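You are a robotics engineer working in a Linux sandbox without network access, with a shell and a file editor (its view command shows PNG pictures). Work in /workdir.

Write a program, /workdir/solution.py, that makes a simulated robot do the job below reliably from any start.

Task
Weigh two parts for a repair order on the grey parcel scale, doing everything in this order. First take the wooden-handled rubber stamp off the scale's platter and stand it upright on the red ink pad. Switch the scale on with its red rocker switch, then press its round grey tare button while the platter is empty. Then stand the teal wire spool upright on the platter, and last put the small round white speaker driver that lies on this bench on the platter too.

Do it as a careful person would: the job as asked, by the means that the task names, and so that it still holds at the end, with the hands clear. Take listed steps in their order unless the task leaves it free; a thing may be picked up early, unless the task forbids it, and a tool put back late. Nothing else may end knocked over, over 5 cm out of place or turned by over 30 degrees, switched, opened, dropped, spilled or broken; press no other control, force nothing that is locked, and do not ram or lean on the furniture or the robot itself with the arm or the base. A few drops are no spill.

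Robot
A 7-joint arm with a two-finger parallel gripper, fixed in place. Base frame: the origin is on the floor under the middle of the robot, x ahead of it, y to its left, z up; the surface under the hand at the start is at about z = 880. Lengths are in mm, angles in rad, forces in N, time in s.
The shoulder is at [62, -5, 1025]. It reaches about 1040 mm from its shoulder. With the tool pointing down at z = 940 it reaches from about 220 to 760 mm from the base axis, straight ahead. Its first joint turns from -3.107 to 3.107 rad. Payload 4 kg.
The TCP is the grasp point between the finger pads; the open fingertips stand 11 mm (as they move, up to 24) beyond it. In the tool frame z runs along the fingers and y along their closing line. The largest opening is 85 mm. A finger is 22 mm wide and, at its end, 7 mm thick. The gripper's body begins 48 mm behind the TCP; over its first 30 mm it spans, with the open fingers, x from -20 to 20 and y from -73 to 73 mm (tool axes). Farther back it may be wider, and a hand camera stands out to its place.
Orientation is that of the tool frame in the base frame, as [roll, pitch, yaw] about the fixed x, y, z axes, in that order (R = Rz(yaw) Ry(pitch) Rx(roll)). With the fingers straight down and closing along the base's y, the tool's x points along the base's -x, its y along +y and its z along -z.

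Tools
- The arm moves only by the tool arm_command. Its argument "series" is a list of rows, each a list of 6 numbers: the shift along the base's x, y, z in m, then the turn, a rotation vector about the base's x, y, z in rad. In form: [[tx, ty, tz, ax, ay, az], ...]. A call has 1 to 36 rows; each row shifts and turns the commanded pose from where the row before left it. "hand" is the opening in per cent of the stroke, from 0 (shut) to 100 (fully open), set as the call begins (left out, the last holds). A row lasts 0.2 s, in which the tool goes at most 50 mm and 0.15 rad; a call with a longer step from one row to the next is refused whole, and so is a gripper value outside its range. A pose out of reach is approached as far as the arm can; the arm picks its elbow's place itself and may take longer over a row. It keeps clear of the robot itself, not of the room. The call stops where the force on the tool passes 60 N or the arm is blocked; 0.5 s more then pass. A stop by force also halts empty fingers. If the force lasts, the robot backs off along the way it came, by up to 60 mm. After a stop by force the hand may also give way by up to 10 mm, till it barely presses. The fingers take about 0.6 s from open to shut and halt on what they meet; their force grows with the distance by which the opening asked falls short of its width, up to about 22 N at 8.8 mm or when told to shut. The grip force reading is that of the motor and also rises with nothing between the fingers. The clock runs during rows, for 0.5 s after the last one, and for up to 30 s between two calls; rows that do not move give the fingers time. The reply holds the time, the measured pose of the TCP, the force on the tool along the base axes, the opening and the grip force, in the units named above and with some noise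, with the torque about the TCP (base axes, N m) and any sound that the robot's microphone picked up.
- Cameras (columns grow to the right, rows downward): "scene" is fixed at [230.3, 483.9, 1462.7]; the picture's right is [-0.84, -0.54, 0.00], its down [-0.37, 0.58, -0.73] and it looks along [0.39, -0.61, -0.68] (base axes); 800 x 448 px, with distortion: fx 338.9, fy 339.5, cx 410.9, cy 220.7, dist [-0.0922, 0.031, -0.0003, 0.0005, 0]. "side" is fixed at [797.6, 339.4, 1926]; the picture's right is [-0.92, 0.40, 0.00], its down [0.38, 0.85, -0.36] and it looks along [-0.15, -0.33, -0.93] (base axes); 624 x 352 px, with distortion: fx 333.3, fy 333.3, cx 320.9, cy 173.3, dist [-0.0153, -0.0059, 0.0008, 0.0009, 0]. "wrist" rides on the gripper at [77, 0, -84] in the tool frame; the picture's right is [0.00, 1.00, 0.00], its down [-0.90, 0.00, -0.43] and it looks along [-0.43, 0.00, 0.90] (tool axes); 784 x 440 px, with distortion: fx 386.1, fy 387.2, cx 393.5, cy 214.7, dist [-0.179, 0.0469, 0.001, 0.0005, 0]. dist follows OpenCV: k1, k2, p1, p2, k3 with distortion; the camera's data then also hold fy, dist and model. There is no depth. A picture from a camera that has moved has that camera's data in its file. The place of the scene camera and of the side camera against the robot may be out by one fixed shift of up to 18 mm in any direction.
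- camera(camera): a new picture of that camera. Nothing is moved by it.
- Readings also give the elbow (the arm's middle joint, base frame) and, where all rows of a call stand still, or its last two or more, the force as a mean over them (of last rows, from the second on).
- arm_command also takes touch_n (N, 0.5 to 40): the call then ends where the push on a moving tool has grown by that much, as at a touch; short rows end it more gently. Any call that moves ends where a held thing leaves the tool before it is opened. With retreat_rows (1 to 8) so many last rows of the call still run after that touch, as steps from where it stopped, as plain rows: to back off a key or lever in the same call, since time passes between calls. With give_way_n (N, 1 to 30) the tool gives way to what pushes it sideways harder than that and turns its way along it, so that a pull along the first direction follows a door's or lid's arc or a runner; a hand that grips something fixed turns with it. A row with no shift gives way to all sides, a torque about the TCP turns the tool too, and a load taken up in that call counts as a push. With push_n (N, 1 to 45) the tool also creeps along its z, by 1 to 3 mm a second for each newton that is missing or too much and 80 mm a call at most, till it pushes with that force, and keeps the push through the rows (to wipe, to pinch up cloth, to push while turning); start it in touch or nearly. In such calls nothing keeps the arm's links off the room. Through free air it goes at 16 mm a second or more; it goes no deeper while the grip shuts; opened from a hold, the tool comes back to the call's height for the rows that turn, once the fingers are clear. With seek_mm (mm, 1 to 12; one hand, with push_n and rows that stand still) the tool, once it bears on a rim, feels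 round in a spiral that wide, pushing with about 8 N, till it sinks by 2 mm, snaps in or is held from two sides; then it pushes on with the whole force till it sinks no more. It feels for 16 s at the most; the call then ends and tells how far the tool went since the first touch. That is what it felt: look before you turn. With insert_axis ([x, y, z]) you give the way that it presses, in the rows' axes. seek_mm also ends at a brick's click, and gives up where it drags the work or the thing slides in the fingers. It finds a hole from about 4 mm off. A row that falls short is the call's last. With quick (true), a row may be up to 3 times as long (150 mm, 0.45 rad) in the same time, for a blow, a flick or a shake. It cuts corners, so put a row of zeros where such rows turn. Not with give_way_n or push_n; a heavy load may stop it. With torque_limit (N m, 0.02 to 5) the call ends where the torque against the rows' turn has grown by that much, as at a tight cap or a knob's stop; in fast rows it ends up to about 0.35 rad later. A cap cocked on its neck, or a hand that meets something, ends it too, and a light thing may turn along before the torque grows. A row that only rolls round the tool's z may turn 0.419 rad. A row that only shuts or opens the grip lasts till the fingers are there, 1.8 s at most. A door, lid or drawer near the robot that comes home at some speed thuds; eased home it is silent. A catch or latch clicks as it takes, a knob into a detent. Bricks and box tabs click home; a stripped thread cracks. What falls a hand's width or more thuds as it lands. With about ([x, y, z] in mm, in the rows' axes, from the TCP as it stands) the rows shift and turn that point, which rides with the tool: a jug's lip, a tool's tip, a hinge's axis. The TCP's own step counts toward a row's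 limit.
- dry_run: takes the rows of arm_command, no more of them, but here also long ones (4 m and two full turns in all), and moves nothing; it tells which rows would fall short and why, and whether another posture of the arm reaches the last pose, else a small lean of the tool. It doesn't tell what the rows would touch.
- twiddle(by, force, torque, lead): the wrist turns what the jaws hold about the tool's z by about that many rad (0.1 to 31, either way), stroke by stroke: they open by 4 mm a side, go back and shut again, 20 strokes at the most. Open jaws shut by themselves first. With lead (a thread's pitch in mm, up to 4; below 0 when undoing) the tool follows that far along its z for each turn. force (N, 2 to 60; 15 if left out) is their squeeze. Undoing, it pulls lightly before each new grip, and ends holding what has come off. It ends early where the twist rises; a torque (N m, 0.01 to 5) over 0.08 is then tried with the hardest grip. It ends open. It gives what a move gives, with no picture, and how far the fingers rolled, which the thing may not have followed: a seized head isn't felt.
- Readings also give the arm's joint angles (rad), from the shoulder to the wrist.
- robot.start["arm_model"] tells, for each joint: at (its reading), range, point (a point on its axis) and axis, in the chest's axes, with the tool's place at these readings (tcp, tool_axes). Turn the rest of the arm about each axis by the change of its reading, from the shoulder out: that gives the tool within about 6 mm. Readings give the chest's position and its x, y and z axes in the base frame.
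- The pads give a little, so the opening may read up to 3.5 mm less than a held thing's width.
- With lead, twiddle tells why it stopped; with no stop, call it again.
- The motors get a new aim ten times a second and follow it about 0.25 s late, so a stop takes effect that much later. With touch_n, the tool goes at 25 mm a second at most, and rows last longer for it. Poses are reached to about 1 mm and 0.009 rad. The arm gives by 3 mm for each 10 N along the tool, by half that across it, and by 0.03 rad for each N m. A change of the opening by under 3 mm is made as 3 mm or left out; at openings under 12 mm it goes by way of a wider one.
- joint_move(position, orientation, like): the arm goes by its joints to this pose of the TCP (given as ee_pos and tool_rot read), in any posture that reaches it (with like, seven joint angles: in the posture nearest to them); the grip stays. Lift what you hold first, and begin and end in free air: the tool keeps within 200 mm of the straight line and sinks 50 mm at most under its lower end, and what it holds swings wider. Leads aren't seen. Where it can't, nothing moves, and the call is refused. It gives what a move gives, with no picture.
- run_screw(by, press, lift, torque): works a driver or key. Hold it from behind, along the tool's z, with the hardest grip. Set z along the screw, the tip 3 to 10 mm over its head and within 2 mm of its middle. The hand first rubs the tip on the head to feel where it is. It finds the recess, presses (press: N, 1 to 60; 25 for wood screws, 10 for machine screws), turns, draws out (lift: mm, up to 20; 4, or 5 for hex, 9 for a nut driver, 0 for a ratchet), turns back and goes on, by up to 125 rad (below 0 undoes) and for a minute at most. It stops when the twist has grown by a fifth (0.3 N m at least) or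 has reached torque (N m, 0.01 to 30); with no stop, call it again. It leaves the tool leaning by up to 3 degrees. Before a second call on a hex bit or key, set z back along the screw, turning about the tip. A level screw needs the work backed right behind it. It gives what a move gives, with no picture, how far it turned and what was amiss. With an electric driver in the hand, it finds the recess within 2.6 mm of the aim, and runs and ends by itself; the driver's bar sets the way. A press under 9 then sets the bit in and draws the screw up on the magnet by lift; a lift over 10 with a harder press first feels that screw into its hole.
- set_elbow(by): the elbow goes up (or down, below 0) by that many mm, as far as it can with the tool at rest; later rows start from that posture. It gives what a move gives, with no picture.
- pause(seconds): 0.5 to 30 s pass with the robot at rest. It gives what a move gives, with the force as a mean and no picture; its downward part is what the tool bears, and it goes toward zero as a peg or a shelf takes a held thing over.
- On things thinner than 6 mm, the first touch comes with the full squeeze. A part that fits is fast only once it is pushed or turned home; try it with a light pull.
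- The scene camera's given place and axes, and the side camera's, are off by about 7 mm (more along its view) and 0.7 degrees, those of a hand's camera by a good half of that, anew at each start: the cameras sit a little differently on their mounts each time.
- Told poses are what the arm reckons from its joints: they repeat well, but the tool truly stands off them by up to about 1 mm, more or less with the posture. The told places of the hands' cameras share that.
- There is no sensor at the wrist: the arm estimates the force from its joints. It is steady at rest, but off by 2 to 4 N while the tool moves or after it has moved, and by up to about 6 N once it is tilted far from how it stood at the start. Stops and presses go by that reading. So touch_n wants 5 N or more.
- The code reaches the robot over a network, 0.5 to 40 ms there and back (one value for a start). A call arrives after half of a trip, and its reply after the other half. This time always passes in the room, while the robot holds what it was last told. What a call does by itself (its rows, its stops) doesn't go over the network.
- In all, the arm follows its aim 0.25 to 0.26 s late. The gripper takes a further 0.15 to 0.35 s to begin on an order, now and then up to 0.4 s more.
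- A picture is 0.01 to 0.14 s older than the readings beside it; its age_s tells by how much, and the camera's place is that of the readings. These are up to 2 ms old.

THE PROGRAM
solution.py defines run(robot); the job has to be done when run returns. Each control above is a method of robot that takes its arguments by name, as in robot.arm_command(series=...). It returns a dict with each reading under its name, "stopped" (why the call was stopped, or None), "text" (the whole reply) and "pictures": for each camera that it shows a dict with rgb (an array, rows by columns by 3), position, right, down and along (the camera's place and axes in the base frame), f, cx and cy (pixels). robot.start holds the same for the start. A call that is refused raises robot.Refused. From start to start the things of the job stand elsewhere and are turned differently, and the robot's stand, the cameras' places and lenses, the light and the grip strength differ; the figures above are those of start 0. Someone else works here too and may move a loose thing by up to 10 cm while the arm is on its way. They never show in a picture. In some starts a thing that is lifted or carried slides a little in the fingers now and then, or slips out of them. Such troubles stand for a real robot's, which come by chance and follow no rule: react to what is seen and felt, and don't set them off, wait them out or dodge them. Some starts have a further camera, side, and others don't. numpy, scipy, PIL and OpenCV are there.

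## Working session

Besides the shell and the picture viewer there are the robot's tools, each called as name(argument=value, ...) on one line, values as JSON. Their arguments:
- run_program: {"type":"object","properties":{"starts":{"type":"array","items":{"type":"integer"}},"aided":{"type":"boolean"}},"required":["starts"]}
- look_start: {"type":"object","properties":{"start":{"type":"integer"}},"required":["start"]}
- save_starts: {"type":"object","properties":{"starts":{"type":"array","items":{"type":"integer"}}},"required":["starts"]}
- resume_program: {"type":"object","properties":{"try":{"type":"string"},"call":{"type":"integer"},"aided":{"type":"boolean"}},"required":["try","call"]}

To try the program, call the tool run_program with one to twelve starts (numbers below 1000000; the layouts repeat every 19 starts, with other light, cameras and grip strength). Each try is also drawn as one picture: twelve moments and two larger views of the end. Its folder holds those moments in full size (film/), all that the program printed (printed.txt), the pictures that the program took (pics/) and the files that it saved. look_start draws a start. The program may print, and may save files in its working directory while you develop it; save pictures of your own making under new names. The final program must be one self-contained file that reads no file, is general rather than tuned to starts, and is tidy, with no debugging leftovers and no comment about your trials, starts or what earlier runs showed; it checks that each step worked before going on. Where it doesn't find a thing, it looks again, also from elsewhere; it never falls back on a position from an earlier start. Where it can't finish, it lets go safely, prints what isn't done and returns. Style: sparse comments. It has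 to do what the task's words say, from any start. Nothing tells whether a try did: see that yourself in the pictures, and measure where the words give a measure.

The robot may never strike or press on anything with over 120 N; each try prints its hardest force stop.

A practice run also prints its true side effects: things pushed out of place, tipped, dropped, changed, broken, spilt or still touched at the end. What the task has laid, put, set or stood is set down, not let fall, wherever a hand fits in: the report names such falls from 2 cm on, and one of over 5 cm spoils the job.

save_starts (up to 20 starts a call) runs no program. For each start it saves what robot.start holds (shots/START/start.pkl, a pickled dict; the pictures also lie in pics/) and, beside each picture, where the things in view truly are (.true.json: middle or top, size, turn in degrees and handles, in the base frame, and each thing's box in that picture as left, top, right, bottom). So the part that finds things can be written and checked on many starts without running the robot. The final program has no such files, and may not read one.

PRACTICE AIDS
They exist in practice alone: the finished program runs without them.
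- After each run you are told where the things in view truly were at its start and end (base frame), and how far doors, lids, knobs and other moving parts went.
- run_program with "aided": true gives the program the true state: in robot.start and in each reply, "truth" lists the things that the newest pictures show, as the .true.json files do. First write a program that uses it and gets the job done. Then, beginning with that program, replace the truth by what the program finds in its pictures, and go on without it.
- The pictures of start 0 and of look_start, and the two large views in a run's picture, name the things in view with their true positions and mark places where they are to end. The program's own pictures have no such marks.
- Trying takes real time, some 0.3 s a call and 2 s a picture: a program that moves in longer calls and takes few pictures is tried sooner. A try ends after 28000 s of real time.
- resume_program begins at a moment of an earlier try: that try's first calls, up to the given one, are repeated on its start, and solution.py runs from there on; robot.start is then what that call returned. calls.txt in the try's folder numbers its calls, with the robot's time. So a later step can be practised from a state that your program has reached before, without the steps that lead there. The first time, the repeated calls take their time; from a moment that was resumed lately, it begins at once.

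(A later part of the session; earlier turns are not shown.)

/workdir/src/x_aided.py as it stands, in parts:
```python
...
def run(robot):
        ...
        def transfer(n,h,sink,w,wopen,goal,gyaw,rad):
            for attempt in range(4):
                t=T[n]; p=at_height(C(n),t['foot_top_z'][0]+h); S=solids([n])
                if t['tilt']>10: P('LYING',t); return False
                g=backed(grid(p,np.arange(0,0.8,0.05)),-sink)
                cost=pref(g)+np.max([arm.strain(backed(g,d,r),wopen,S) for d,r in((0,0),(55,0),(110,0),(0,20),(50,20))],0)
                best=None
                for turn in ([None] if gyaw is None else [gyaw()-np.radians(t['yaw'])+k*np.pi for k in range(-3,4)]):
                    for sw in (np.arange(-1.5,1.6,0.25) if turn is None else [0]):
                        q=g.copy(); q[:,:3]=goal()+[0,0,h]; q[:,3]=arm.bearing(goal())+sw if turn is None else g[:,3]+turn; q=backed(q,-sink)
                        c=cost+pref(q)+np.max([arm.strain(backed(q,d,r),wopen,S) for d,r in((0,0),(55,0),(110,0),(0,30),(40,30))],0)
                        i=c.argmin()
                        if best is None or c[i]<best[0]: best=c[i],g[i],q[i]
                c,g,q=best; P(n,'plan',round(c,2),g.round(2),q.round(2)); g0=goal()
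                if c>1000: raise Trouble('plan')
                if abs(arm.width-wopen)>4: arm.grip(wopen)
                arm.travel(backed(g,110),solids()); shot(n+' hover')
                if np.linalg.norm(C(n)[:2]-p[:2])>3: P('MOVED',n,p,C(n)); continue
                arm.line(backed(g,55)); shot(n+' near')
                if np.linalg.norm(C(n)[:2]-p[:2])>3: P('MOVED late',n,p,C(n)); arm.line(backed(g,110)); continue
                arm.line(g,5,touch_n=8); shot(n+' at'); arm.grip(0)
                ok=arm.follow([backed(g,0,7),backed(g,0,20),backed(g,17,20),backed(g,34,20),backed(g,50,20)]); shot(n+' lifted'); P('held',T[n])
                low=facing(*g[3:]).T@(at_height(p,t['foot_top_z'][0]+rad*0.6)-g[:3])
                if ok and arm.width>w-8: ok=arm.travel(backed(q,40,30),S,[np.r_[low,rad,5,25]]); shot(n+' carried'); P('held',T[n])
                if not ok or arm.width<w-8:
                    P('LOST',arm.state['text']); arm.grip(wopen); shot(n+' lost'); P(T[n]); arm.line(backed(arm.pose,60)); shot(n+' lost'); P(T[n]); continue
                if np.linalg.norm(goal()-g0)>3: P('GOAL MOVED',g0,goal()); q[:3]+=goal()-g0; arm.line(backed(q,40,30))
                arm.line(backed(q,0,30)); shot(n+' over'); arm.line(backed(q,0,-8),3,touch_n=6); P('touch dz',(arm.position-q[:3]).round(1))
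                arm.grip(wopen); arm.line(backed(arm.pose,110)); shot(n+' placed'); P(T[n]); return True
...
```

run_program(starts=[20,22,24,28,31,33,34,35], aided=true)

```text
start 20: the program ran to its end; ended at 141 s after 106 calls; force stops 0; side effects: none; picture: runs/006_start20/film.png
truly, at the start (base frame, mm): rubber stamp middle [770.0, -123.0, 969.0], turned 156.0 degrees; ink pad top [611.0, 211.0, 894.0], turned -74.0 degrees; parcel scale power switch middle [513.0, -132.0, 926.0], turned to -7.0 degrees (shut -7.0, open 7.0); parcel scale tare button middle [520.0, -62.0, 928.0], slid to -0.0 (shut 0.0, open 4.0); teal wire spool middle [503.0, 173.0, 907.0], turned -169.0 degrees; parcel scale platter top [685.0, -32.0, 930.0], turned -90.0 degrees; small 4 ohm driver middle [663.0, 382.0, 897.0], turned -73.0 degrees; ink pad middle [646.0, 221.0, 888.0], turned -74.0 degrees; spike blister pack middle [500.0, 520.0, 888.0], turned -96.0 degrees; blister sealer lever middle [821.0, 224.0, 1196.0], turned to -0.0 degrees (shut 0.0, open 75.0)
truly, at the end (base frame, mm): rubber stamp middle [610.0, 212.0, 933.0], turned 111.0 degrees; ink pad top [611.0, 211.0, 894.0], turned -74.0 degrees; parcel scale power switch middle [513.0, -132.0, 926.0], turned to 7.0 degrees (shut -7.0, open 7.0); parcel scale tare button middle [520.0, -62.0, 928.0], slid to -0.0 (shut 0.0, open 4.0); teal wire spool middle [635.0, -87.0, 957.0], turned 100.0 degrees; parcel scale platter top [685.0, -32.0, 930.0], turned -90.0 degrees; small 4 ohm driver middle [630.0, 29.0, 947.0], turned -116.0 degrees; parcel scale middle [650.0, -32.0, 905.0], turned -90.0 degrees; blister sealer lever middle [821.0, 224.0, 1196.0], turned to -0.0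 degrees (shut 0.0, open 75.0); ink pad middle [646.0, 221.0, 888.0], turned -74.0 degrees; blister sealer ram middle [830.0, 280.0, 1028.0], slid to -0.0 (shut 0.0, open 52.0)
truly, parts that move: parcel scale power switch turns from -7 (shut) to 7 (open) degrees: -7 at the start, -7 to 7 on the way, 7 at the end; parcel scale tare button slides from 0 (shut) to 4 (open) mm: -0 at the start, -0 to 3.2 on the way, -0 at the end; blister sealer lever turns from 0 (shut) to 75 (open) degrees: -0 at the start, -0 to -0 on the way, -0 at the end; blister sealer ram slides from 0 (shut) to 52 (open) mm: -0 at the start, -0 to -0 on the way, -0 at the end; open gift carton left flap turns from 0 (shut) to 150 (open) degrees: 125 at the start, 125 to 125 on the way, 125 at the end; blister sealer power switch turns from -7 (shut) to 7 (open) degrees: -7 at the start, -7 to -7 on the way, -7 at the end; tag printer power switch turns from -7 (shut) to 7 (open) degrees: -7 at the start, -7 to -7 on the way, -7 at the end; tag printer print button slides from 0 (shut) to 4 (open) mm: -0 at the start, -0 to -0 on the way, -0 at the end

start 22: the program ran to its end; ended at 141 s after 93 calls; force stops 0; side effects: none; picture: runs/006_start22/film.png
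truly, at the start (base frame, mm): rubber stamp middle [529.0, -151.0, 969.0], turned -1.0 degrees; ink pad top [636.0, 107.0, 894.0], turned 127.0 degrees; parcel scale power switch middle [463.0, -257.0, 926.0], turned to -7.0 degrees (shut -7.0, open 7.0); parcel scale tare button middle [470.0, -187.0, 928.0], slid to -0.0 (shut 0.0, open 4.0); teal wire spool middle [377.0, 448.0, 907.0], turned -42.0 degrees; parcel scale platter top [635.0, -157.0, 930.0], turned -90.0 degrees; small 4 ohm driver middle [571.0, 441.0, 897.0], turned -112.0 degrees; ink pad middle [607.0, 85.0, 888.0], turned 127.0 degrees; parcel scale middle [600.0, -157.0, 905.0], turned -90.0 degrees; blister sealer lever middle [771.0, 274.0, 1196.0], turned to -0.0 degrees (shut 0.0, open 75.0)
truly, at the end (base frame, mm): rubber stamp middle [637.0, 107.0, 933.0], turned -53.0 degrees; ink pad top [636.0, 107.0, 894.0], turned 127.0 degrees; parcel scale power switch middle [463.0, -257.0, 926.0], turned to 7.0 degrees (shut -7.0, open 7.0); parcel scale tare button middle [470.0, -187.0, 928.0], slid to -0.0 (shut 0.0, open 4.0); teal wire spool middle [586.0, -213.0, 957.0], turned -118.0 degrees; parcel scale platter top [635.0, -157.0, 930.0], turned -90.0 degrees; small 4 ohm driver middle [581.0, -97.0, 947.0], turned -163.0 degrees; parcel scale middle [600.0, -157.0, 905.0], turned -90.0 degrees; open gift carton left flap middle [570.0, -354.0, 1022.0], turned to 125.0 degrees (shut 0.0, open 150.0); ink pad middle [607.0, 85.0, 888.0], turned 127.0 degrees; blister sealer lever middle [771.0, 274.0, 1196.0], turned to -0.0 degrees (shut 0.0, open 75.0)
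truly, parts that move: parcel scale power switch turns from -7 (shut) to 7 (open) degrees: -7 at the start, -7 to 7 on the way, 7 at the end; parcel scale tare button slides from 0 (shut) to 4 (open) mm: -0 at the start, -0 to 3.4 on the way, -0 at the end; blister sealer lever turns from 0 (shut) to 75 (open) degrees: -0 at the start, -0 to -0 on the way, -0 at the end; blister sealer ram slides from 0 (shut) to 52 (open) mm: -0 at the start, -0 to -0 on the way, -0 at the end; open gift carton left flap turns from 0 (shut) to 150 (open) degrees: 125 at the start, 125 to 125 on the way, 125 at the end; open gift carton right flap turns from 0 (shut) to 150 (open) degrees: 125 at the start, 125 to 125 on the way, 125 at the end; blister sealer power switch turns from -7 (shut) to 7 (open) degrees: -7 at the start, -7 to -7 on the way, -7 at the end; cards drawer slides from 0 (shut) to 384 (open) mm: 0 at the start, 0 to 0 on the way, 0 at the end

start 24: the program ran to its end; ended at 138 s after 93 calls; force stops 0; side effects: none; picture: runs/006_start24/film.png
truly, at the start (base frame, mm): rubber stamp middle [780.0, -258.0, 969.0], turned 70.0 degrees; ink pad top [681.0, 56.0, 894.0], turned 122.0 degrees; parcel scale power switch middle [513.0, -338.0, 926.0], turned to -7.0 degrees (shut -7.0, open 7.0); parcel scale tare button middle [520.0, -268.0, 928.0], slid to -0.0 (shut 0.0, open 4.0); teal wire spool middle [533.0, 355.0, 907.0], turned 65.0 degrees; parcel scale platter top [685.0, -238.0, 930.0], turned -90.0 degrees; small 4 ohm driver middle [633.0, 420.0, 897.0], turned -75.0 degrees; spike blister pack middle [500.0, 520.0, 888.0], turned -96.0 degrees; blister sealer lever middle [821.0, 224.0, 1196.0], turned to -0.0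 degrees (shut 0.0, open 75.0)
truly, at the end (base frame, mm): rubber stamp middle [681.0, 55.0, 933.0], turned 122.0 degrees; ink pad top [681.0, 56.0, 894.0], turned 122.0 degrees; parcel scale power switch middle [513.0, -338.0, 926.0], turned to 7.0 degrees (shut -7.0, open 7.0); parcel scale tare button middle [520.0, -268.0, 928.0], slid to -0.0 (shut 0.0, open 4.0); teal wire spool middle [636.0, -294.0, 957.0], turned -14.0 degrees; parcel scale platter top [685.0, -238.0, 930.0], turned -90.0 degrees; small 4 ohm driver middle [629.0, -179.0, 947.0], turned -129.0 degrees; parcel scale middle [650.0, -238.0, 905.0], turned -90.0 degrees; open gift carton left flap middle [620.0, -404.0, 1022.0], turned to 125.0 degrees (shut 0.0, open 150.0); ink pad middle [650.0, 37.0, 888.0], turned 122.0 degrees; blister sealer lever middle [821.0, 224.0, 1196.0], turned to -0.0 degrees (shut 0.0, open 75.0)
truly, parts that move: parcel scale power switch turns from -7 (shut) to 7 (open) degrees: -7 at the start, -7 to 7 on the way, 7 at the end; parcel scale tare button slides from 0 (shut) to 4 (open) mm: -0 at the start, -0 to 3.2 on the way, -0 at the end; blister sealer lever turns from 0 (shut) to 75 (open) degrees: -0 at the start, -0 to -0 on the way, -0 at the end; blister sealer ram slides from 0 (shut) to 52 (open) mm: -0 at the start, -0 to -0 on the way, -0 at the end; open gift carton left flap turns from 0 (shut) to 150 (open) degrees: 125 at the start, 125 to 125 on the way, 125 at the end; open gift carton right flap turns from 0 (shut) to 150 (open) degrees: 125 at the start, 125 to 125 on the way, 125 at the end; open shipping carton left flap turns from 0 (shut) to 150 (open) degrees: 125.1 at the start, 125.1 to 125.1 on the way, 125.1 at the end;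 first row first extras drawer slides from 0 (shut) to 120 (open) mm: 0 at the start, 0 to 0 on the way, 0 at the end

start 28: the program ran to its end; ended at 129 s after 93 calls; force stops 0; side effects: none; picture: runs/006_start28/film.png
truly, at the start (base frame, mm): rubber stamp middle [603.0, 4.0, 969.0], turned 103.0 degrees; ink pad top [360.0, 143.0, 894.0], turned -53.0 degrees; parcel scale power switch middle [463.0, -184.0, 926.0], turned to -7.0 degrees (shut -7.0, open 7.0); parcel scale tare button middle [470.0, -114.0, 928.0], slid to -0.0 (shut 0.0, open 4.0); teal wire spool middle [391.0, 343.0, 907.0], turned 1.0 degrees; parcel scale platter top [635.0, -84.0, 930.0], turned -90.0 degrees; small 4 ohm driver middle [528.0, 326.0, 897.0], turned -61.0 degrees; open gift carton left flap middle [570.0, -454.0, 1022.0], turned to 125.0 degrees (shut 0.0, open 150.0); parcel scale middle [600.0, -84.0, 905.0], turned -90.0 degrees; open gift carton middle [570.0, -550.0, 935.0], turned -90.0 degrees; open gift carton right flap middle [570.0, -646.0, 1022.0], turned to 125.0 degrees (shut 0.0, open 150.0)
truly, at the end (base frame, mm): rubber stamp middle [359.0, 143.0, 933.0], turned 127.0 degrees; ink pad top [360.0, 143.0, 894.0], turned -53.0 degrees; parcel scale power switch middle [463.0, -184.0, 926.0], turned to 7.0 degrees (shut -7.0, open 7.0); parcel scale tare button middle [470.0, -114.0, 928.0], slid to -0.0 (shut 0.0, open 4.0); teal wire spool middle [584.0, -139.0, 957.0], turned -60.0 degrees; parcel scale platter top [635.0, -84.0, 930.0], turned -90.0 degrees; small 4 ohm driver middle [580.0, -24.0, 947.0], turned -113.0 degrees; blister sealer lever middle [771.0, 174.0, 1196.0], turned to -0.0 degrees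 (shut 0.0, open 75.0); parcel scale middle [600.0, -84.0, 905.0], turned -90.0 degrees; blister sealer ram middle [780.0, 230.0, 1028.0], slid to -0.0 (shut 0.0, open 52.0); ink pad middle [389.0, 165.0, 888.0], turned -53.0 degrees
truly, parts that move: parcel scale power switch turns from -7 (shut) to 7 (open) degrees: -7 at the start, -7 to 7 on the way, 7 at the end; parcel scale tare button slides from 0 (shut) to 4 (open) mm: -0 at the start, -0 to 3.3 on the way, -0 at the end; open gift carton left flap turns from 0 (shut) to 150 (open) degrees: 125 at the start, 125 to 125 on the way, 125 at the end; open gift carton right flap turns from 0 (shut) to 150 (open) degrees: 125 at the start, 125 to 125 on the way, 125 at the end; blister sealer lever turns from 0 (shut) to 75 (open) degrees: -0 at the start, -0 to -0 on the way, -0 at the end; blister sealer ram slides from 0 (shut) to 52 (open) mm: -0 at the start, -0 to -0 on the way, -0 at the end; blister sealer power switch turns from -7 (shut) to 7 (open) degrees: -7 at the start, -7 to -7 on the way, -7 at the end; cards drawer slides from 0 (shut) to 384 (open) mm: 0 at the start, 0 to 0 on the way, 0 at the end

start 31: the program ran to its end; ended at 167 s after 121 calls; force stops 0; side effects: none; picture: runs/006_start31/film.png
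truly, at the start (base frame, mm): rubber stamp middle [607.0, -192.0, 969.0], turned 168.0 degrees; ink pad top [694.0, -10.0, 894.0], turned 29.0 degrees; parcel scale power switch middle [513.0, -361.0, 926.0], turned to -7.0 degrees (shut -7.0, open 7.0); parcel scale tare button middle [520.0, -291.0, 928.0], slid to -0.0 (shut 0.0, open 4.0); teal wire spool middle [430.0, 283.0, 907.0], turned 90.0 degrees; parcel scale platter top [685.0, -261.0, 930.0], turned -90.0 degrees; small 4 ohm driver middle [430.0, 382.0, 897.0], turned 56.0 degrees; open gift carton left flap middle [620.0, -404.0, 1022.0], turned to 125.0 degrees (shut 0.0, open 150.0); parcel scale middle [650.0, -261.0, 905.0], turned -90.0 degrees; open gift carton middle [620.0, -500.0, 935.0], turned -90.0 degrees; open gift carton right flap middle [620.0, -596.0, 1022.0], turned to 125.0 degrees (shut 0.0, open 150.0)
truly, at the end (base frame, mm): rubber stamp middle [695.0, -10.0, 933.0], turned -151.0 degrees; ink pad top [694.0, -10.0, 894.0], turned 29.0 degrees; parcel scale power switch middle [513.0, -361.0, 926.0], turned to 7.0 degrees (shut -7.0, open 7.0); parcel scale tare button middle [520.0, -291.0, 928.0], slid to -0.0 (shut 0.0, open 4.0); teal wire spool middle [634.0, -314.0, 957.0], turned 44.0 degrees; parcel scale platter top [685.0, -261.0, 930.0], turned -90.0 degrees; small 4 ohm driver middle [629.0, -201.0, 947.0], turned -8.0 degrees; open gift carton left flap middle [620.0, -404.0, 1022.0], turned to 125.0 degrees (shut 0.0, open 150.0); parcel scale middle [650.0, -261.0, 905.0], turned -90.0 degrees; ink pad middle [676.0, 21.0, 888.0], turned 29.0 degrees
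truly, parts that move: parcel scale power switch turns from -7 (shut) to 7 (open) degrees: -7 at the start, -7 to 7 on the way, 7 at the end; parcel scale tare button slides from 0 (shut) to 4 (open) mm: -0 at the start, -0 to 3.1 on the way, -0 at the end; open gift carton left flap turns from 0 (shut) to 150 (open) degrees: 125 at the start, 125 to 125 on the way, 125 at the end; open gift carton right flap turns from 0 (shut) to 150 (open) degrees: 125 at the start, 125 to 125 on the way, 125 at the end; blister sealer lever turns from 0 (shut) to 75 (open) degrees: -0 at the start, -0 to -0 on the way, -0 at the end; blister sealer ram slides from 0 (shut) to 52 (open) mm: -0 at the start, -0 to -0 on the way, -0 at the end; blister sealer power switch turns from -7 (shut) to 7 (open) degrees: -7 at the start, -7 to -7 on the way, -7 at the end; cards drawer slides from 0 (shut) to 384 (open) mm: 0 at the start, 0 to 0 on the way, 0 at the end

start 33: the program ran to its end; ended at 126 s after 91 calls; force stops 0; side effects: driver small tipped; picture: runs/006_start33/film.png
truly, at the start (base frame, mm): rubber stamp middle [604.0, -215.0, 969.0], turned 21.0 degrees; ink pad top [556.0, 205.0, 894.0], turned -146.0 degrees; parcel scale power switch middle [458.0, -220.0, 926.0], turned to -7.0 degrees (shut -7.0, open 7.0); parcel scale tare button middle [465.0, -150.0, 928.0], slid to -0.0 (shut 0.0, open 4.0); teal wire spool middle [437.0, 144.0, 907.0], turned -82.0 degrees; parcel scale platter top [630.0, -120.0, 930.0], turned -90.0 degrees; small 4 ohm driver middle [675.0, 441.0, 897.0], turned 105.0 degrees; open gift carton left flap middle [620.0, -404.0, 1022.0], turned to 125.0 degrees (shut 0.0, open 150.0); parcel scale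 middle [595.0, -120.0, 905.0], turned -90.0 degrees
truly, at the end (base frame, mm): rubber stamp middle [556.0, 205.0, 933.0], turned 34.0 degrees; ink pad top [556.0, 205.0, 894.0], turned -146.0 degrees; parcel scale power switch middle [458.0, -220.0, 926.0], turned to 7.0 degrees (shut -7.0, open 7.0); parcel scale tare button middle [465.0, -150.0, 928.0], slid to -0.0 (shut 0.0, open 4.0); teal wire spool middle [580.0, -175.0, 957.0], turned -122.0 degrees; parcel scale platter top [630.0, -120.0, 930.0], turned -90.0 degrees; small 4 ohm driver middle [661.0, 396.0, 905.0], turned 117.0 degrees; parcel scale middle [595.0, -120.0, 905.0], turned -90.0 degrees; blister sealer lever middle [821.0, 224.0, 1196.0], turned to -0.0 degrees (shut 0.0, open 75.0); ink pad middle [576.0, 175.0, 888.0], turned -146.0 degrees; open gift carton left flap middle [620.0, -404.0, 1022.0], turned to 125.0 degrees (shut 0.0, open 150.0)
truly, parts that move: parcel scale power switch turns from -7 (shut) to 7 (open) degrees: -7 at the start, -7 to 7 on the way, 7 at the end; parcel scale tare button slides from 0 (shut) to 4 (open) mm: -0 at the start, -0 to 3.3 on the way, -0 at the end; open gift carton left flap turns from 0 (shut) to 150 (open) degrees: 125 at the start, 125 to 125 on the way, 125 at the end; blister sealer lever turns from 0 (shut) to 75 (open) degrees: -0 at the start, -0 to -0 on the way, -0 at the end; blister sealer ram slides from 0 (shut) to 52 (open) mm: -0 at the start, -0 to -0 on the way, -0 at the end; open gift carton right flap turns from 0 (shut) to 150 (open) degrees: 125 at the start, 125 to 125 on the way, 125 at the end; blister sealer power switch turns from -7 (shut) to 7 (open) degrees: -7 at the start, -7 to -7 on the way, -7 at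 the end; tag printer power switch turns from -7 (shut) to 7 (open) degrees: -7 at the start, -7 to -7 on the way, -7 at the end

start 34: the program ran to its end; ended at 138 s after 93 calls; force stops 0; side effects: none; picture: runs/006_start34/film.png
truly, at the start (base frame, mm): rubber stamp middle [786.0, -134.0, 969.0], turned 80.0 degrees; ink pad top [527.0, 245.0, 894.0], turned 130.0 degrees; parcel scale power switch middle [513.0, -126.0, 926.0], turned to -7.0 degrees (shut -7.0, open 7.0); parcel scale tare button middle [520.0, -56.0, 928.0], slid to -0.0 (shut 0.0, open 4.0); teal wire spool middle [550.0, 395.0, 907.0], turned -10.0 degrees; parcel scale platter top [685.0, -26.0, 930.0], turned -90.0 degrees; small 4 ohm driver middle [681.0, 367.0, 897.0], turned 89.0 degrees; ink pad middle [499.0, 222.0, 888.0], turned 130.0 degrees; spike blister pack middle [500.0, 520.0, 888.0], turned -96.0 degrees
truly, at the end (base frame, mm): rubber stamp middle [527.0, 246.0, 933.0], turned 129.0 degrees; ink pad top [527.0, 245.0, 894.0], turned 130.0 degrees; parcel scale power switch middle [513.0, -126.0, 926.0], turned to 7.0 degrees (shut -7.0, open 7.0); parcel scale tare button middle [520.0, -56.0, 928.0], slid to -0.0 (shut 0.0, open 4.0); teal wire spool middle [636.0, -81.0, 957.0], turned -57.0 degrees; parcel scale platter top [685.0, -26.0, 930.0], turned -90.0 degrees; small 4 ohm driver middle [631.0, 33.0, 947.0], turned 48.0 degrees; parcel scale middle [650.0, -26.0, 905.0], turned -90.0 degrees; blister sealer lever middle [821.0, 224.0, 1196.0], turned to -0.0 degrees (shut 0.0, open 75.0); ink pad middle [499.0, 222.0, 888.0], turned 130.0 degrees; blister sealer ram middle [830.0, 280.0, 1028.0], slid to -0.0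 (shut 0.0, open 52.0)
truly, parts that move: parcel scale power switch turns from -7 (shut) to 7 (open) degrees: -7 at the start, -7 to 7 on the way, 7 at the end; parcel scale tare button slides from 0 (shut) to 4 (open) mm: -0 at the start, -0 to 3.3 on the way, -0 at the end; blister sealer lever turns from 0 (shut) to 75 (open) degrees: -0 at the start, -0 to -0 on the way, -0 at the end; blister sealer ram slides from 0 (shut) to 52 (open) mm: -0 at the start, -0 to -0 on the way, -0 at the end; open gift carton left flap turns from 0 (shut) to 150 (open) degrees: 125 at the start, 125 to 125 on the way, 125 at the end; blister sealer power switch turns from -7 (shut) to 7 (open) degrees: -7 at the start, -7 to -7 on the way, -7 at the end; cards drawer slides from 0 (shut) to 384 (open) mm: 0 at the start, 0 to 0 on the way, 0 at the end; tag printer power switch turns from -7 (shut) to 7 (open) degrees: -7 at the start, -7 to -7 on the way, -7 at the end

start 35: the program ran to its end; ended at 134 s after 93 calls; force stops 0; side effects: none; picture: runs/006_start35/film.png
truly, at the start (base frame, mm): rubber stamp middle [584.0, -217.0, 969.0], turned -98.0 degrees; ink pad top [557.0, 156.0, 894.0], turned 162.0 degrees; parcel scale power switch middle [480.0, -220.0, 926.0], turned to -7.0 degrees (shut -7.0, open 7.0); parcel scale tare button middle [487.0, -150.0, 928.0], slid to -0.0 (shut 0.0, open 4.0); teal wire spool middle [544.0, 278.0, 907.0], turned 38.0 degrees; parcel scale platter top [652.0, -120.0, 930.0], turned -90.0 degrees; small 4 ohm driver middle [679.0, 365.0, 897.0], turned -164.0 degrees; open gift carton left flap middle [620.0, -404.0, 1022.0], turned to 125.0 degrees (shut 0.0, open 150.0); parcel scale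 middle [617.0, -120.0, 905.0], turned -90.0 degrees
truly, at the end (base frame, mm): rubber stamp middle [557.0, 155.0, 933.0], turned -13.0 degrees; ink pad top [557.0, 156.0, 894.0], turned 162.0 degrees; parcel scale power switch middle [480.0, -220.0, 926.0], turned to 7.0 degrees (shut -7.0, open 7.0); parcel scale tare button middle [487.0, -150.0, 928.0], slid to -0.0 (shut 0.0, open 4.0); teal wire spool middle [601.0, -174.0, 957.0], turned -33.0 degrees; parcel scale platter top [652.0, -120.0, 930.0], turned -90.0 degrees; small 4 ohm driver middle [597.0, -60.0, 947.0], turned 147.0 degrees; parcel scale middle [617.0, -120.0, 905.0], turned -90.0 degrees; ink pad middle [546.0, 121.0, 888.0], turned 162.0 degrees; blister sealer lever middle [821.0, 224.0, 1196.0], turned to -0.0 degrees (shut 0.0, open 75.0); open gift carton left flap middle [620.0, -404.0, 1022.0], turned to 125.0 degrees (shut 0.0, open 150.0)
truly, parts that move: parcel scale power switch turns from -7 (shut) to 7 (open) degrees: -7 at the start, -7 to 7 on the way, 7 at the end; parcel scale tare button slides from 0 (shut) to 4 (open) mm: -0 at the start, -0 to 3.3 on the way, -0 at the end; open gift carton left flap turns from 0 (shut) to 150 (open) degrees: 125 at the start, 125 to 125 on the way, 125 at the end; blister sealer lever turns from 0 (shut) to 75 (open) degrees: -0 at the start, -0 to -0 on the way, -0 at the end; blister sealer ram slides from 0 (shut) to 52 (open) mm: -0 at the start, -0 to -0 on the way, -0 at the end; open gift carton right flap turns from 0 (shut) to 150 (open) degrees: 125 at the start, 125 to 125 on the way, 125 at the end; blister sealer power switch turns from -7 (shut) to 7 (open) degrees: -7 at the start, -7 to -7 on the way, -7 at the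 end; cards drawer slides from 0 (shut) to 384 (open) mm: 0 at the start, 0 to 0 on the way, 0 at the end
```

```bash
cd /workdir; grep "MOVED\|LOST\|LYING\|Trace\|Trouble" runs/006_start*/out.txt | cut -c1-250; for f in runs/006_start*/out.txt; do echo $f $(grep "touch dz" $f | sed 's/touch dz//'); done
```

```text
runs/006_start20/out.txt:LOST time_s: 90.5
runs/006_start31/out.txt:LOST time_s: 95.4
runs/006_start31/out.txt:LOST time_s: 108.5
runs/006_start33/out.txt:LOST time_s: 119.2
runs/006_start33/out.txt:LYING {'name': 'small 4 ohm driver', 'centre': [661.0, 396.0, 905.0], 'size': [72.0, 72.0, 35.0], 'yaw': 117.0, 'tilt': 59, 'foot_top_z': [853.0, 957.0]}
runs/006_start20/out.txt [-0.2 0.5 -0.9] [ 0.1 -0.5 2.3] [0. 0.5 0.2]
runs/006_start22/out.txt [-0.2 0.4 -0.9] [ 0.5 -0.5 -0.4] [ 0.3 -0.1 0.4]
runs/006_start24/out.txt [ 0.7 -0.2 0.6] [ 0.8 -0.5 0.1] [-0.3 -0.2 -0.2]
runs/006_start28/out.txt [0.2 0.7 0.2] [-0.3 0.1 -0.2] [-0.3 -0.1 1.7]
runs/006_start31/out.txt [ 0. -0.4 0.9] [ 0.1 -0.2 2.7] [-0.7 0.2 9. ]
runs/006_start33/out.txt [ 0.4 -0.2 -0.7] [ 0.4 -0.2 0.7]
runs/006_start34/out.txt [0.5 0.8 0.8] [ 0.9 0.4 -0.4] [-0.1 -0.7 0. ]
runs/006_start35/out.txt [ 0.2 -0.8 0.5] [-0.3 0.2 0.4] [ 0.5 -0.5 3.6]
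```

```bash
cd /workdir && ls && ls src runs && cat src/a_head.py src/b_view.py
```

```text
crop.py
dev.py
dv.py
lg.py
mont.py
pics
runs
shots
solution.py
src
start0
summ.py
v
runs:
002_start0
003_start0
004_start0
004_start1
004_start2
004_start3
004_start4
004_start5
004_start6
004_start7
004_start8
004_start9
005_start10
005_start13
005_start17
005_start2
006_start20
006_start22
006_start24
006_start28
006_start31
006_start33
006_start34
006_start35

src:
a_head.py
b_view.py
e_arm.py
x2.py
x3.py
x_aided.py
x_base.py
"""Stand the stamp on the ink pad, switch on and tare the scale, then weigh the spool and the driver."""
import itertools

import cv2
import numpy as np
from scipy import ndimage, optimize
from scipy.spatial.transform import Rotation

# Lengths are in mm, angles in rad.
BENCH = 880.0
PLATTER = BENCH + 50
INK = BENCH + 14
UP = np.array([0.0, 0.0, 1.0])
WORK_AREA = ((280.0, 1000.0), (-620.0, 720.0))
WOOD = np.array([1.26, 1.0, 0.70])


class Trouble(Exception):
    """The job cannot go on."""


def rot(vector):
    return cv2.Rodrigues(np.asarray(vector, float))[0]


def rotvec(matrix):
    return Rotation.from_matrix(matrix).as_rotvec()


def rz(angle):
    return rot([0, 0, angle])


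def ry(angle):
    return rot([0, angle, 0])


def wrap(angle, period=2 * np.pi):
    return (angle + period / 2) % period - period / 2


def at_height(xy, z):
    return np.array([xy[0], xy[1], z], float)


def facing(heading, tilt):
    """Tool with its camera side toward heading and its fingers leaning out that way by tilt."""
    return rz(heading) @ ry(-tilt) @ np.diag([1.0, -1.0, -1.0])


def tip_reach(width):
    """How far the fingertips stand beyond the TCP at this opening."""
    return 57 * np.sqrt(1 - (width / 114 - 0.094) ** 2) - 32.3


def box_corners(*spans):
    return np.array(list(itertools.product(*spans)), float)


# ---------------------------------------------------------------- pictures

class Optics:
    """What all pictures of the hand camera share: its offset on the mount and its colour balance."""

    def __init__(self):
        self.offset = np.zeros(6)
        self.gains = np.ones(3, np.float32)


class View:
    """One picture of the hand camera."""

    def __init__(self, picture, optics, tcp, tool, width):
        self.picture, self.optics = picture, optics
        self.told_axes = Rotation.from_matrix(
            np.column_stack([picture[k] for k in ("right", "down", "along")])).as_matrix()
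        self.tcp, self.tool, self.width = tcp, tool, width
        self.refresh()

    def refresh(self):
        self.position = np.asarray(self.picture["position"]) + self.told_axes @ self.optics.offset[:3]
        self.axes = self.told_axes @ rot(self.optics.offset[3:])
        rgb = (self.picture["rgb"].astype(np.float32) + 4) * self.optics.gains
        hand = np.zeros(rgb.shape[:2], np.uint8)
        half, tip = self.width / 2, tip_reach(self.width)
        parts = (box_corners((-12, 12), (half - 1, half + 9), (tip - 40, tip + 1)),
                 np.vstack([box_corners((-12, 12), (half, half + 16), (tip - 20,)),
                            box_corners((-15, 15), (half - 1, half + 24), (tip - 50,))]),
                 np.vstack([box_corners((-20, 20), (half - 3, half + 26), (tip - 46,)),
                            box_corners((-20, 20), (8, half / 3 + 58), (-62,))]))
        for part, side in itertools.product(parts, (1, -1)):
            pixels = self.project(self.tcp + (part * [1, side, 1]) @ self.tool.T)
            cv2.fillConvexPoly(hand, cv2.convexHull(pixels.astype(np.int32)), 1)
        margin = 13 if self.optics.offset.any() else 35
        self.image = np.dstack([rgb, 1 - cv2.dilate(hand, np.ones((margin, margin), np.uint8))])

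    def project(self, points):
        local = (np.asarray(points) - self.position) @ self.axes
        flat = local[..., :2] / np.maximum(local[..., 2:], 1.0)
        x, y = flat[..., 0], flat[..., 1]
        p = self.picture
        k1, k2, p1, p2 = p["dist"][:4]
        r2 = np.minimum(x * x + y * y, 3.0)
        gain = 1 + r2 * (k1 + k2 * r2)
        u = x * gain + 2 * p1 * x * y + p2 * (r2 + 2 * x * x)
        v = y * gain + 2 * p2 * x * y + p1 * (r2 + 2 * y * y)
        pixels = np.stack([p["f"] * u + p["cx"], p["fy"] * v + p["cy"]], -1)
        return np.where(local[..., 2:] > 1, np.clip(pixels, -4e3, 4e3), -4e3).astype(np.float32)

    def sample(self, points, image=None):
        """Colours at a 2-D array of points, and whether each is in plain view."""
        found = cv2.remap(self.image if image is None else image, self.project(points), None, cv2.INTER_LINEAR)
        return found[..., :-1], found[..., -1] > 0.99

    def distance(self, point):
        return np.linalg.norm(point - self.position)


def plane(x_span, y_span, z, step):
    x, y = np.meshgrid(np.arange(*x_span, step), np.arange(*y_span, step), indexing="ij")
    return np.dstack([x, y, np.full_like(x, z)])


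def patch(centre, reach, step, yaw=0.0):
    """A level square grid of points round centre."""
    span = (-reach, reach + step / 2)
    return plane(span, span, 0.0, step) @ rz(yaw).T + centre


def tones(rgb):
    """Log brightness, log red over green and log blue over green."""
    log = np.log(np.maximum(rgb, 1))
    return log.mean(-1), log[..., 0] - log[..., 1], log[..., 2] - log[..., 1]


def is_wood(rgb):
    _, red, blue = tones(rgb)
    return (abs(red - np.log(WOOD[0])) < 0.11) & (abs(blue - np.log(WOOD[2])) < 0.16) & (rgb[..., 1] > 45)


def blur(image, sigma):
    return cv2.GaussianBlur(image.astype(np.float32), (0, 0), sigma)


def balance_colours(views, optics):
    """Scale the channels so that the commonest warm colour, the bench top, has the tone WOOD."""
    grid = plane((420, 800), (-350, 500), BENCH, 4.0)
    colours = np.vstack([rgb[seen] for rgb, seen in (v.sample(grid) for v in views)])
    _, red, blue = tones(colours)
    warm = (red - blue > 0.3) & (red < 0.7) & (colours[:, 1] > 50)
    chroma = np.column_stack([red, blue])[warm]
    mode = np.median(chroma, axis=0)
    for _ in range(5):
        near = np.argsort(np.linalg.norm(chroma - mode, axis=1))[:len(chroma) // 2]
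        mode = np.median(chroma[near], axis=0)
    optics.gains *= (WOOD / np.exp([mode[0], 0, mode[1]])).astype(np.float32)
    for view in views:
        view.refresh()


def calibrate_mount(views, optics):
    """Find the camera's offset on its mount that makes the wood grain agree between the views."""
    prior = np.array([3.0, 3.0, 8.0, 0.006, 0.006, 0.006]) ** -2
    for step, rounds in ((4.0, 4), (2.0, 4), (1.4, 3)):
        grid = plane((330, 860), (-450, 560), BENCH, step)
        sums = np.zeros(grid.shape[:2] + (8,), np.float32)
        for _ in range(rounds):
            sums[:] = 0
            layers = []
            for view in views:
                rgb, seen = view.sample(grid)
                wood = (seen & is_wood(blur(rgb, 1.0))).astype(np.uint8)
                use = cv2.erode(wood, np.ones((7, 7), np.uint8)) > 0
                light = tones(rgb)[0] * wood
                grain = blur(light, 1.0) / (blur(wood, 1.0) + 1e-6) - blur(light, 3.0) / (blur(wood, 3.0) + 1e-6)
                slope = np.column_stack([g[use] for g in np.gradient(grain, step)])
                ray = grid[use] - view.position
                slope = np.column_stack([slope, -(slope * ray[:, :2]).sum(1) / ray[:, 2]])
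                rows = np.column_stack([slope @ view.axes, np.cross(ray, slope) @ view.axes,
                                        grain[use], np.ones(len(ray))])
                sums[use] += rows
                layers.append((use, rows))
            rows = np.vstack([(r - sums[use] / sums[use][:, 7:])[sums[use][:, 7] > 1.5] for use, r in layers])
            spread = 1.5 * np.median(abs(rows[:, 6]))
            weight = 1 / (spread ** 2 + (rows[:, 6] / 3) ** 2) / 30
            normal = rows[:, :7].T @ (rows[:, :7] * weight[:, None])
            optics.offset += np.linalg.solve(normal[:6, :6] + np.diag(prior), normal[:6, 6] - prior * optics.offset)
            for view in views:
                view.refresh()
```

```bash
cd /workdir && cat src/e_arm.py
```

```text
# ---------------------------------------------------------------- the arm
# A pose is [x, y, z, heading, tilt]; see facing().

def tool_axes(poses):
    heading, tilt = poses[..., 3], poses[..., 4]
    ch, sh, ct, st = np.cos(heading), np.sin(heading), np.cos(tilt), np.sin(tilt)
    rows = [[ct * ch, sh, st * ch], [ct * sh, -ch, st * sh], [st, 0 * st, -ct]]
    return np.stack([np.stack(row, -1) for row in rows], -2)


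def backed(poses, distance, rise=0.0):
    """The poses drawn back along the fingers and raised."""
    poses = np.array(poses, float)
    poses[..., :3] += rise * UP - distance * tool_axes(poses)[..., 2]
    return poses


def hand_spheres(width):
    """Rows of x, y, z, radius, least clearance and easy clearance, in the tool frame."""
    half, tip = width / 2, tip_reach(width)
    side = [(8, half + 3.5, tip - 3, 4.5, 1, 10), (-8, half + 3.5, tip - 3, 4.5, 1, 10),
            (0, half + 6, tip - 18, 12, 1, 12), (0, half + 9, tip - 36, 16, 2, 16),
            (0, half + 8, tip - 56, 22, 4, 25), (0, 42 + width / 9, -63, 22, 4, 30),
            (0, 20, -75, 28, 5, 35), (62, 25, -160, 27, 8, 45)]
    middle = [(0, 0, z, 46, 8, 45) for z in (-110, -145, -180, -215, -250, -280)]
    middle += [(0, 0, -310, 54, 10, 50), (-48, 0, -103, 22, 5, 35), (-48, 0, -125, 22, 5, 35),
               (80, 0, -90, 27, 6, 40), (55, 0, -120, 18, 6, 40)]
    return np.vstack([side, np.array(side) * [1, -1, 1, 1, 1, 1], middle])


def solid(origin, yaw, x_span, y_span, z_span, rounding=0.0):
    """An upright box given in a frame at origin, as centre, half sizes, yaw and corner radius."""
    spans = np.array([x_span, y_span, z_span], float)
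    return np.r_[origin + rz(yaw) @ spans.mean(1), np.ptp(spans, axis=1) / 2, yaw, rounding]


def distance_to(points, solids):
    nearest = points[..., 2] - BENCH
    for *centre, hx, hy, hz, yaw, rounding in solids:
        gap = abs((points - centre) @ rz(yaw)) - [hx - rounding, hy - rounding, hz]
        level = np.hypot(np.maximum(gap[..., 0], 0), np.maximum(gap[..., 1], 0)) - rounding
        level += np.minimum(np.maximum(gap[..., 0], gap[..., 1]), 0)
        outside = np.hypot(np.maximum(level, 0), np.maximum(gap[..., 2], 0))
        nearest = np.minimum(nearest, outside + np.minimum(np.maximum(level, gap[..., 2]), 0))
    return nearest


class Arm:
    """Kinematics, clearances and moves, with the elbow kept upright."""

    BARRED = 1000.0

    def __init__(self, robot):
        self.robot, self.state = robot, robot.start
        model = robot.start["arm_model"]
        joints = np.array(model["point"])
        self.shoulder = np.array(robot.start["chest position"]) + at_height(joints[0], joints[1][2])
        chain = np.array([at_height(joints[0], joints[1][2]), joints[3], joints[5], model["tcp"]])
        self.upper, self.fore, self.hand = np.linalg.norm(np.diff(chain, axis=0), axis=1)

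    @property
    def position(self):
        return np.array(self.state["ee_pos"])

    @property
    def axes(self):
        return Rotation.from_euler("xyz", self.state["tool_rot"]).as_matrix()

    @property
    def width(self):
        return self.state["grip_width"]

    @property
    def pose(self):
        axes = self.axes
        return np.r_[self.position, np.arctan2(axes[0, 1], -axes[1, 1]), np.arctan2(axes[2, 0], -axes[2, 2])]

    def bearing(self, points):
        return np.arctan2(points[..., 1] - self.shoulder[1], points[..., 0] - self.shoulder[0])

    def to_polar(self, pose):
        bearing = self.bearing(pose)
        return np.array([bearing, np.hypot(*(pose[:2] - self.shoulder[:2])), pose[2], wrap(pose[3] - bearing), pose[4]])

    def from_polar(self, polar):
        bearing, radius, z, swing, tilt = np.moveaxis(np.asarray(polar, float), -1, 0)
        return np.stack([self.shoulder[0] + radius * np.cos(bearing), self.shoulder[1] + radius * np.sin(bearing),
                         z, bearing + swing, tilt], -1)

    def solve(self, poses):
        """Joint angles, wrist and elbow places, and the stretch from shoulder to wrist."""
        axes = tool_axes(poses)
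        wrist = poses[..., :3] - self.hand * axes[..., 2]
        span = wrist - self.shoulder
        stretch = np.linalg.norm(span, axis=-1)
        a, b = self.upper, self.fore
        q1 = self.bearing(wrist)
        q4 = np.arccos(np.clip((stretch ** 2 - a * a - b * b) / (2 * a * b), -1, 1))
        q2 = np.arccos(span[..., 2] / stretch) - np.arctan2(b * np.sin(q4), a + b * np.cos(q4))
        along = np.stack([np.sin(q2 + q4) * np.cos(q1), np.sin(q2 + q4) * np.sin(q1), np.cos(q2 + q4)], -1)
        across = np.stack([-np.sin(q1), np.cos(q1), 0 * q1], -1)
        m = np.stack([np.cross(across, along), across, along], -2) @ (axes * [-1, -1, 1])
        angles = np.stack([q1, q2, 0 * q1, q4, -np.arctan2(m[..., 1, 2], m[..., 0, 2]),
                           np.arccos(np.clip(m[..., 2, 2], -1, 1)), -np.arctan2(m[..., 2, 1], -m[..., 2, 0])], -1)
        return angles, wrist, wrist - b * along, stretch

    def strain(self, poses, width, solids, load=()):
        """0 for easy poses, growing near limits and obstacles, and over BARRED past them."""
        poses = np.asarray(poses, float)
        q, wrist, elbow, stretch = self.solve(poses)
        spheres = np.vstack([hand_spheres(width), *load])
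        points = poses[..., None, :3] + spheres[:, :3] @ np.swapaxes(tool_axes(poses), -1, -2)
        room = (distance_to(points, solids) - spheres[:, 3] - spheres[:, 4]) / (spheres[:, 5] - spheres[:, 4])
        forearm = wrist[..., None, :] + np.linspace(0.15, 1, 6)[:, None] * (elbow - wrist)[..., None, :]
        ease = np.stack([room.min(-1), (distance_to(forearm, solids).min(-1) - 70) / 50,
                         (self.upper + self.fore - 6 - stretch) / 35, (stretch - 290) / 60,
                         (np.hypot(*np.moveaxis(wrist - self.shoulder, -1, 0)[:2]) - 130) / 90,
                         (1.98 - q[..., 5]) / 0.2, (q[..., 5] - 0.2) / 0.3,
                         (2.0 - abs(q[..., 4])) / 0.7, (2.6 - abs(q[..., 6])) / 0.6], -1)
        return (np.maximum(1 - ease, 0) ** 2).sum(-1) + self.BARRED * (ease.min(-1) < 0)

    def curve(self, keys, step):
        """Poses along lines between polar key poses, step mm apart at most."""
        points = []
        for a, b in itertools.pairwise(np.array(keys)):
            change = b - a
            length = np.linalg.norm([change[0] * max(a[1], b[1]), change[1], change[2]])
            turn = np.hypot(change[0] + change[3], change[4])
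            count = int(np.ceil(max(length, 330 * turn, 0.1) / step))
            points.extend(a + change * k / count for k in range(1, count + 1))
        return self.from_polar(points)

    def route(self, goal, solids, load=()):
        """The easiest way to goal: straight, or over a higher or nearer arc."""
        start, end = self.to_polar(self.pose), self.to_polar(goal)
        options = [[start, end]]
        low, high = sorted((start[2], end[2]))
        for z, radius in itertools.product((low, high, high + 30, high + 70, high + 140), (900, 620, 560, 500, 440, 380)):
            a, b = start.copy(), end.copy()
            for key in (a, b):
                key[1:3] = min(key[1], radius), max(key[2], z)
            options += [[start, a, b, end], [start, a, np.r_[b[:3], a[3:]], b, end], [start, a, np.r_[a[:3], b[3:]], b, end]]
        floor = self.strain([self.pose, goal], self.width, solids, load)
        best = None
        for keys in options:
            poses = self.curve(keys, 15.0)
            strain = self.strain(poses, self.width, solids, load)
            cost = max(strain.max(), floor.max()) + 0.03 * strain.sum() + 0.004 * len(poses)
            if best is None or cost < best[0]:
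                best = cost, strain.max(), keys
        if best[1] > max(self.BARRED, floor[0] + 1):
            raise Trouble("no clear way for the arm")
        return best[2]

    def command(self, rows, **options):
        self.state = self.robot.arm_command(series=np.asarray(rows, float).tolist(), **options)
        return not self.state["stopped"]

    def follow(self, poses, **options):
        """Pass through the poses; False if the arm was stopped or fell short."""
        for first in range(0, len(poses), 36):
            part = np.asarray(poses[first:first + 36])
            places = np.vstack([self.position, part[:, :3]])
            turns = Rotation.from_matrix(np.concatenate([self.axes[None], tool_axes(part)]))
            rows = np.hstack([np.diff(places, axis=0) / 1000, (turns[1:] * turns[:-1].inv()).as_rotvec()])
            if not self.command(rows, **options) or np.linalg.norm(self.position - part[-1, :3]) > 8:
                return False
        return True

    def line(self, goal, step=20.0, **options):
        start = self.pose
        change = goal - start
        change[3] = wrap(change[3])
        count = int(np.ceil(max(np.linalg.norm(change[:3]), 330 * np.hypot(*change[3:]), 0.1) / step))
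        return self.follow(start + np.linspace(0, 1, count + 1)[1:, None] * change, **options)

    def reposture(self, pose):
        orientation = Rotation.from_matrix(facing(*pose[3:])).as_euler("xyz")
        self.state = self.robot.joint_move(position=pose[:3].tolist(), orientation=orientation.tolist(),
                                           like=self.solve(pose)[0].tolist())

    def travel(self, goal, solids, load=()):
        step = 24.0 if load else 38.0
        return self.follow(self.curve(self.route(goal, solids, load), step))

    def grip(self, width):
        self.command(np.zeros((3, 6)), hand=float(np.clip(width / 0.85, 0, 100)))
```

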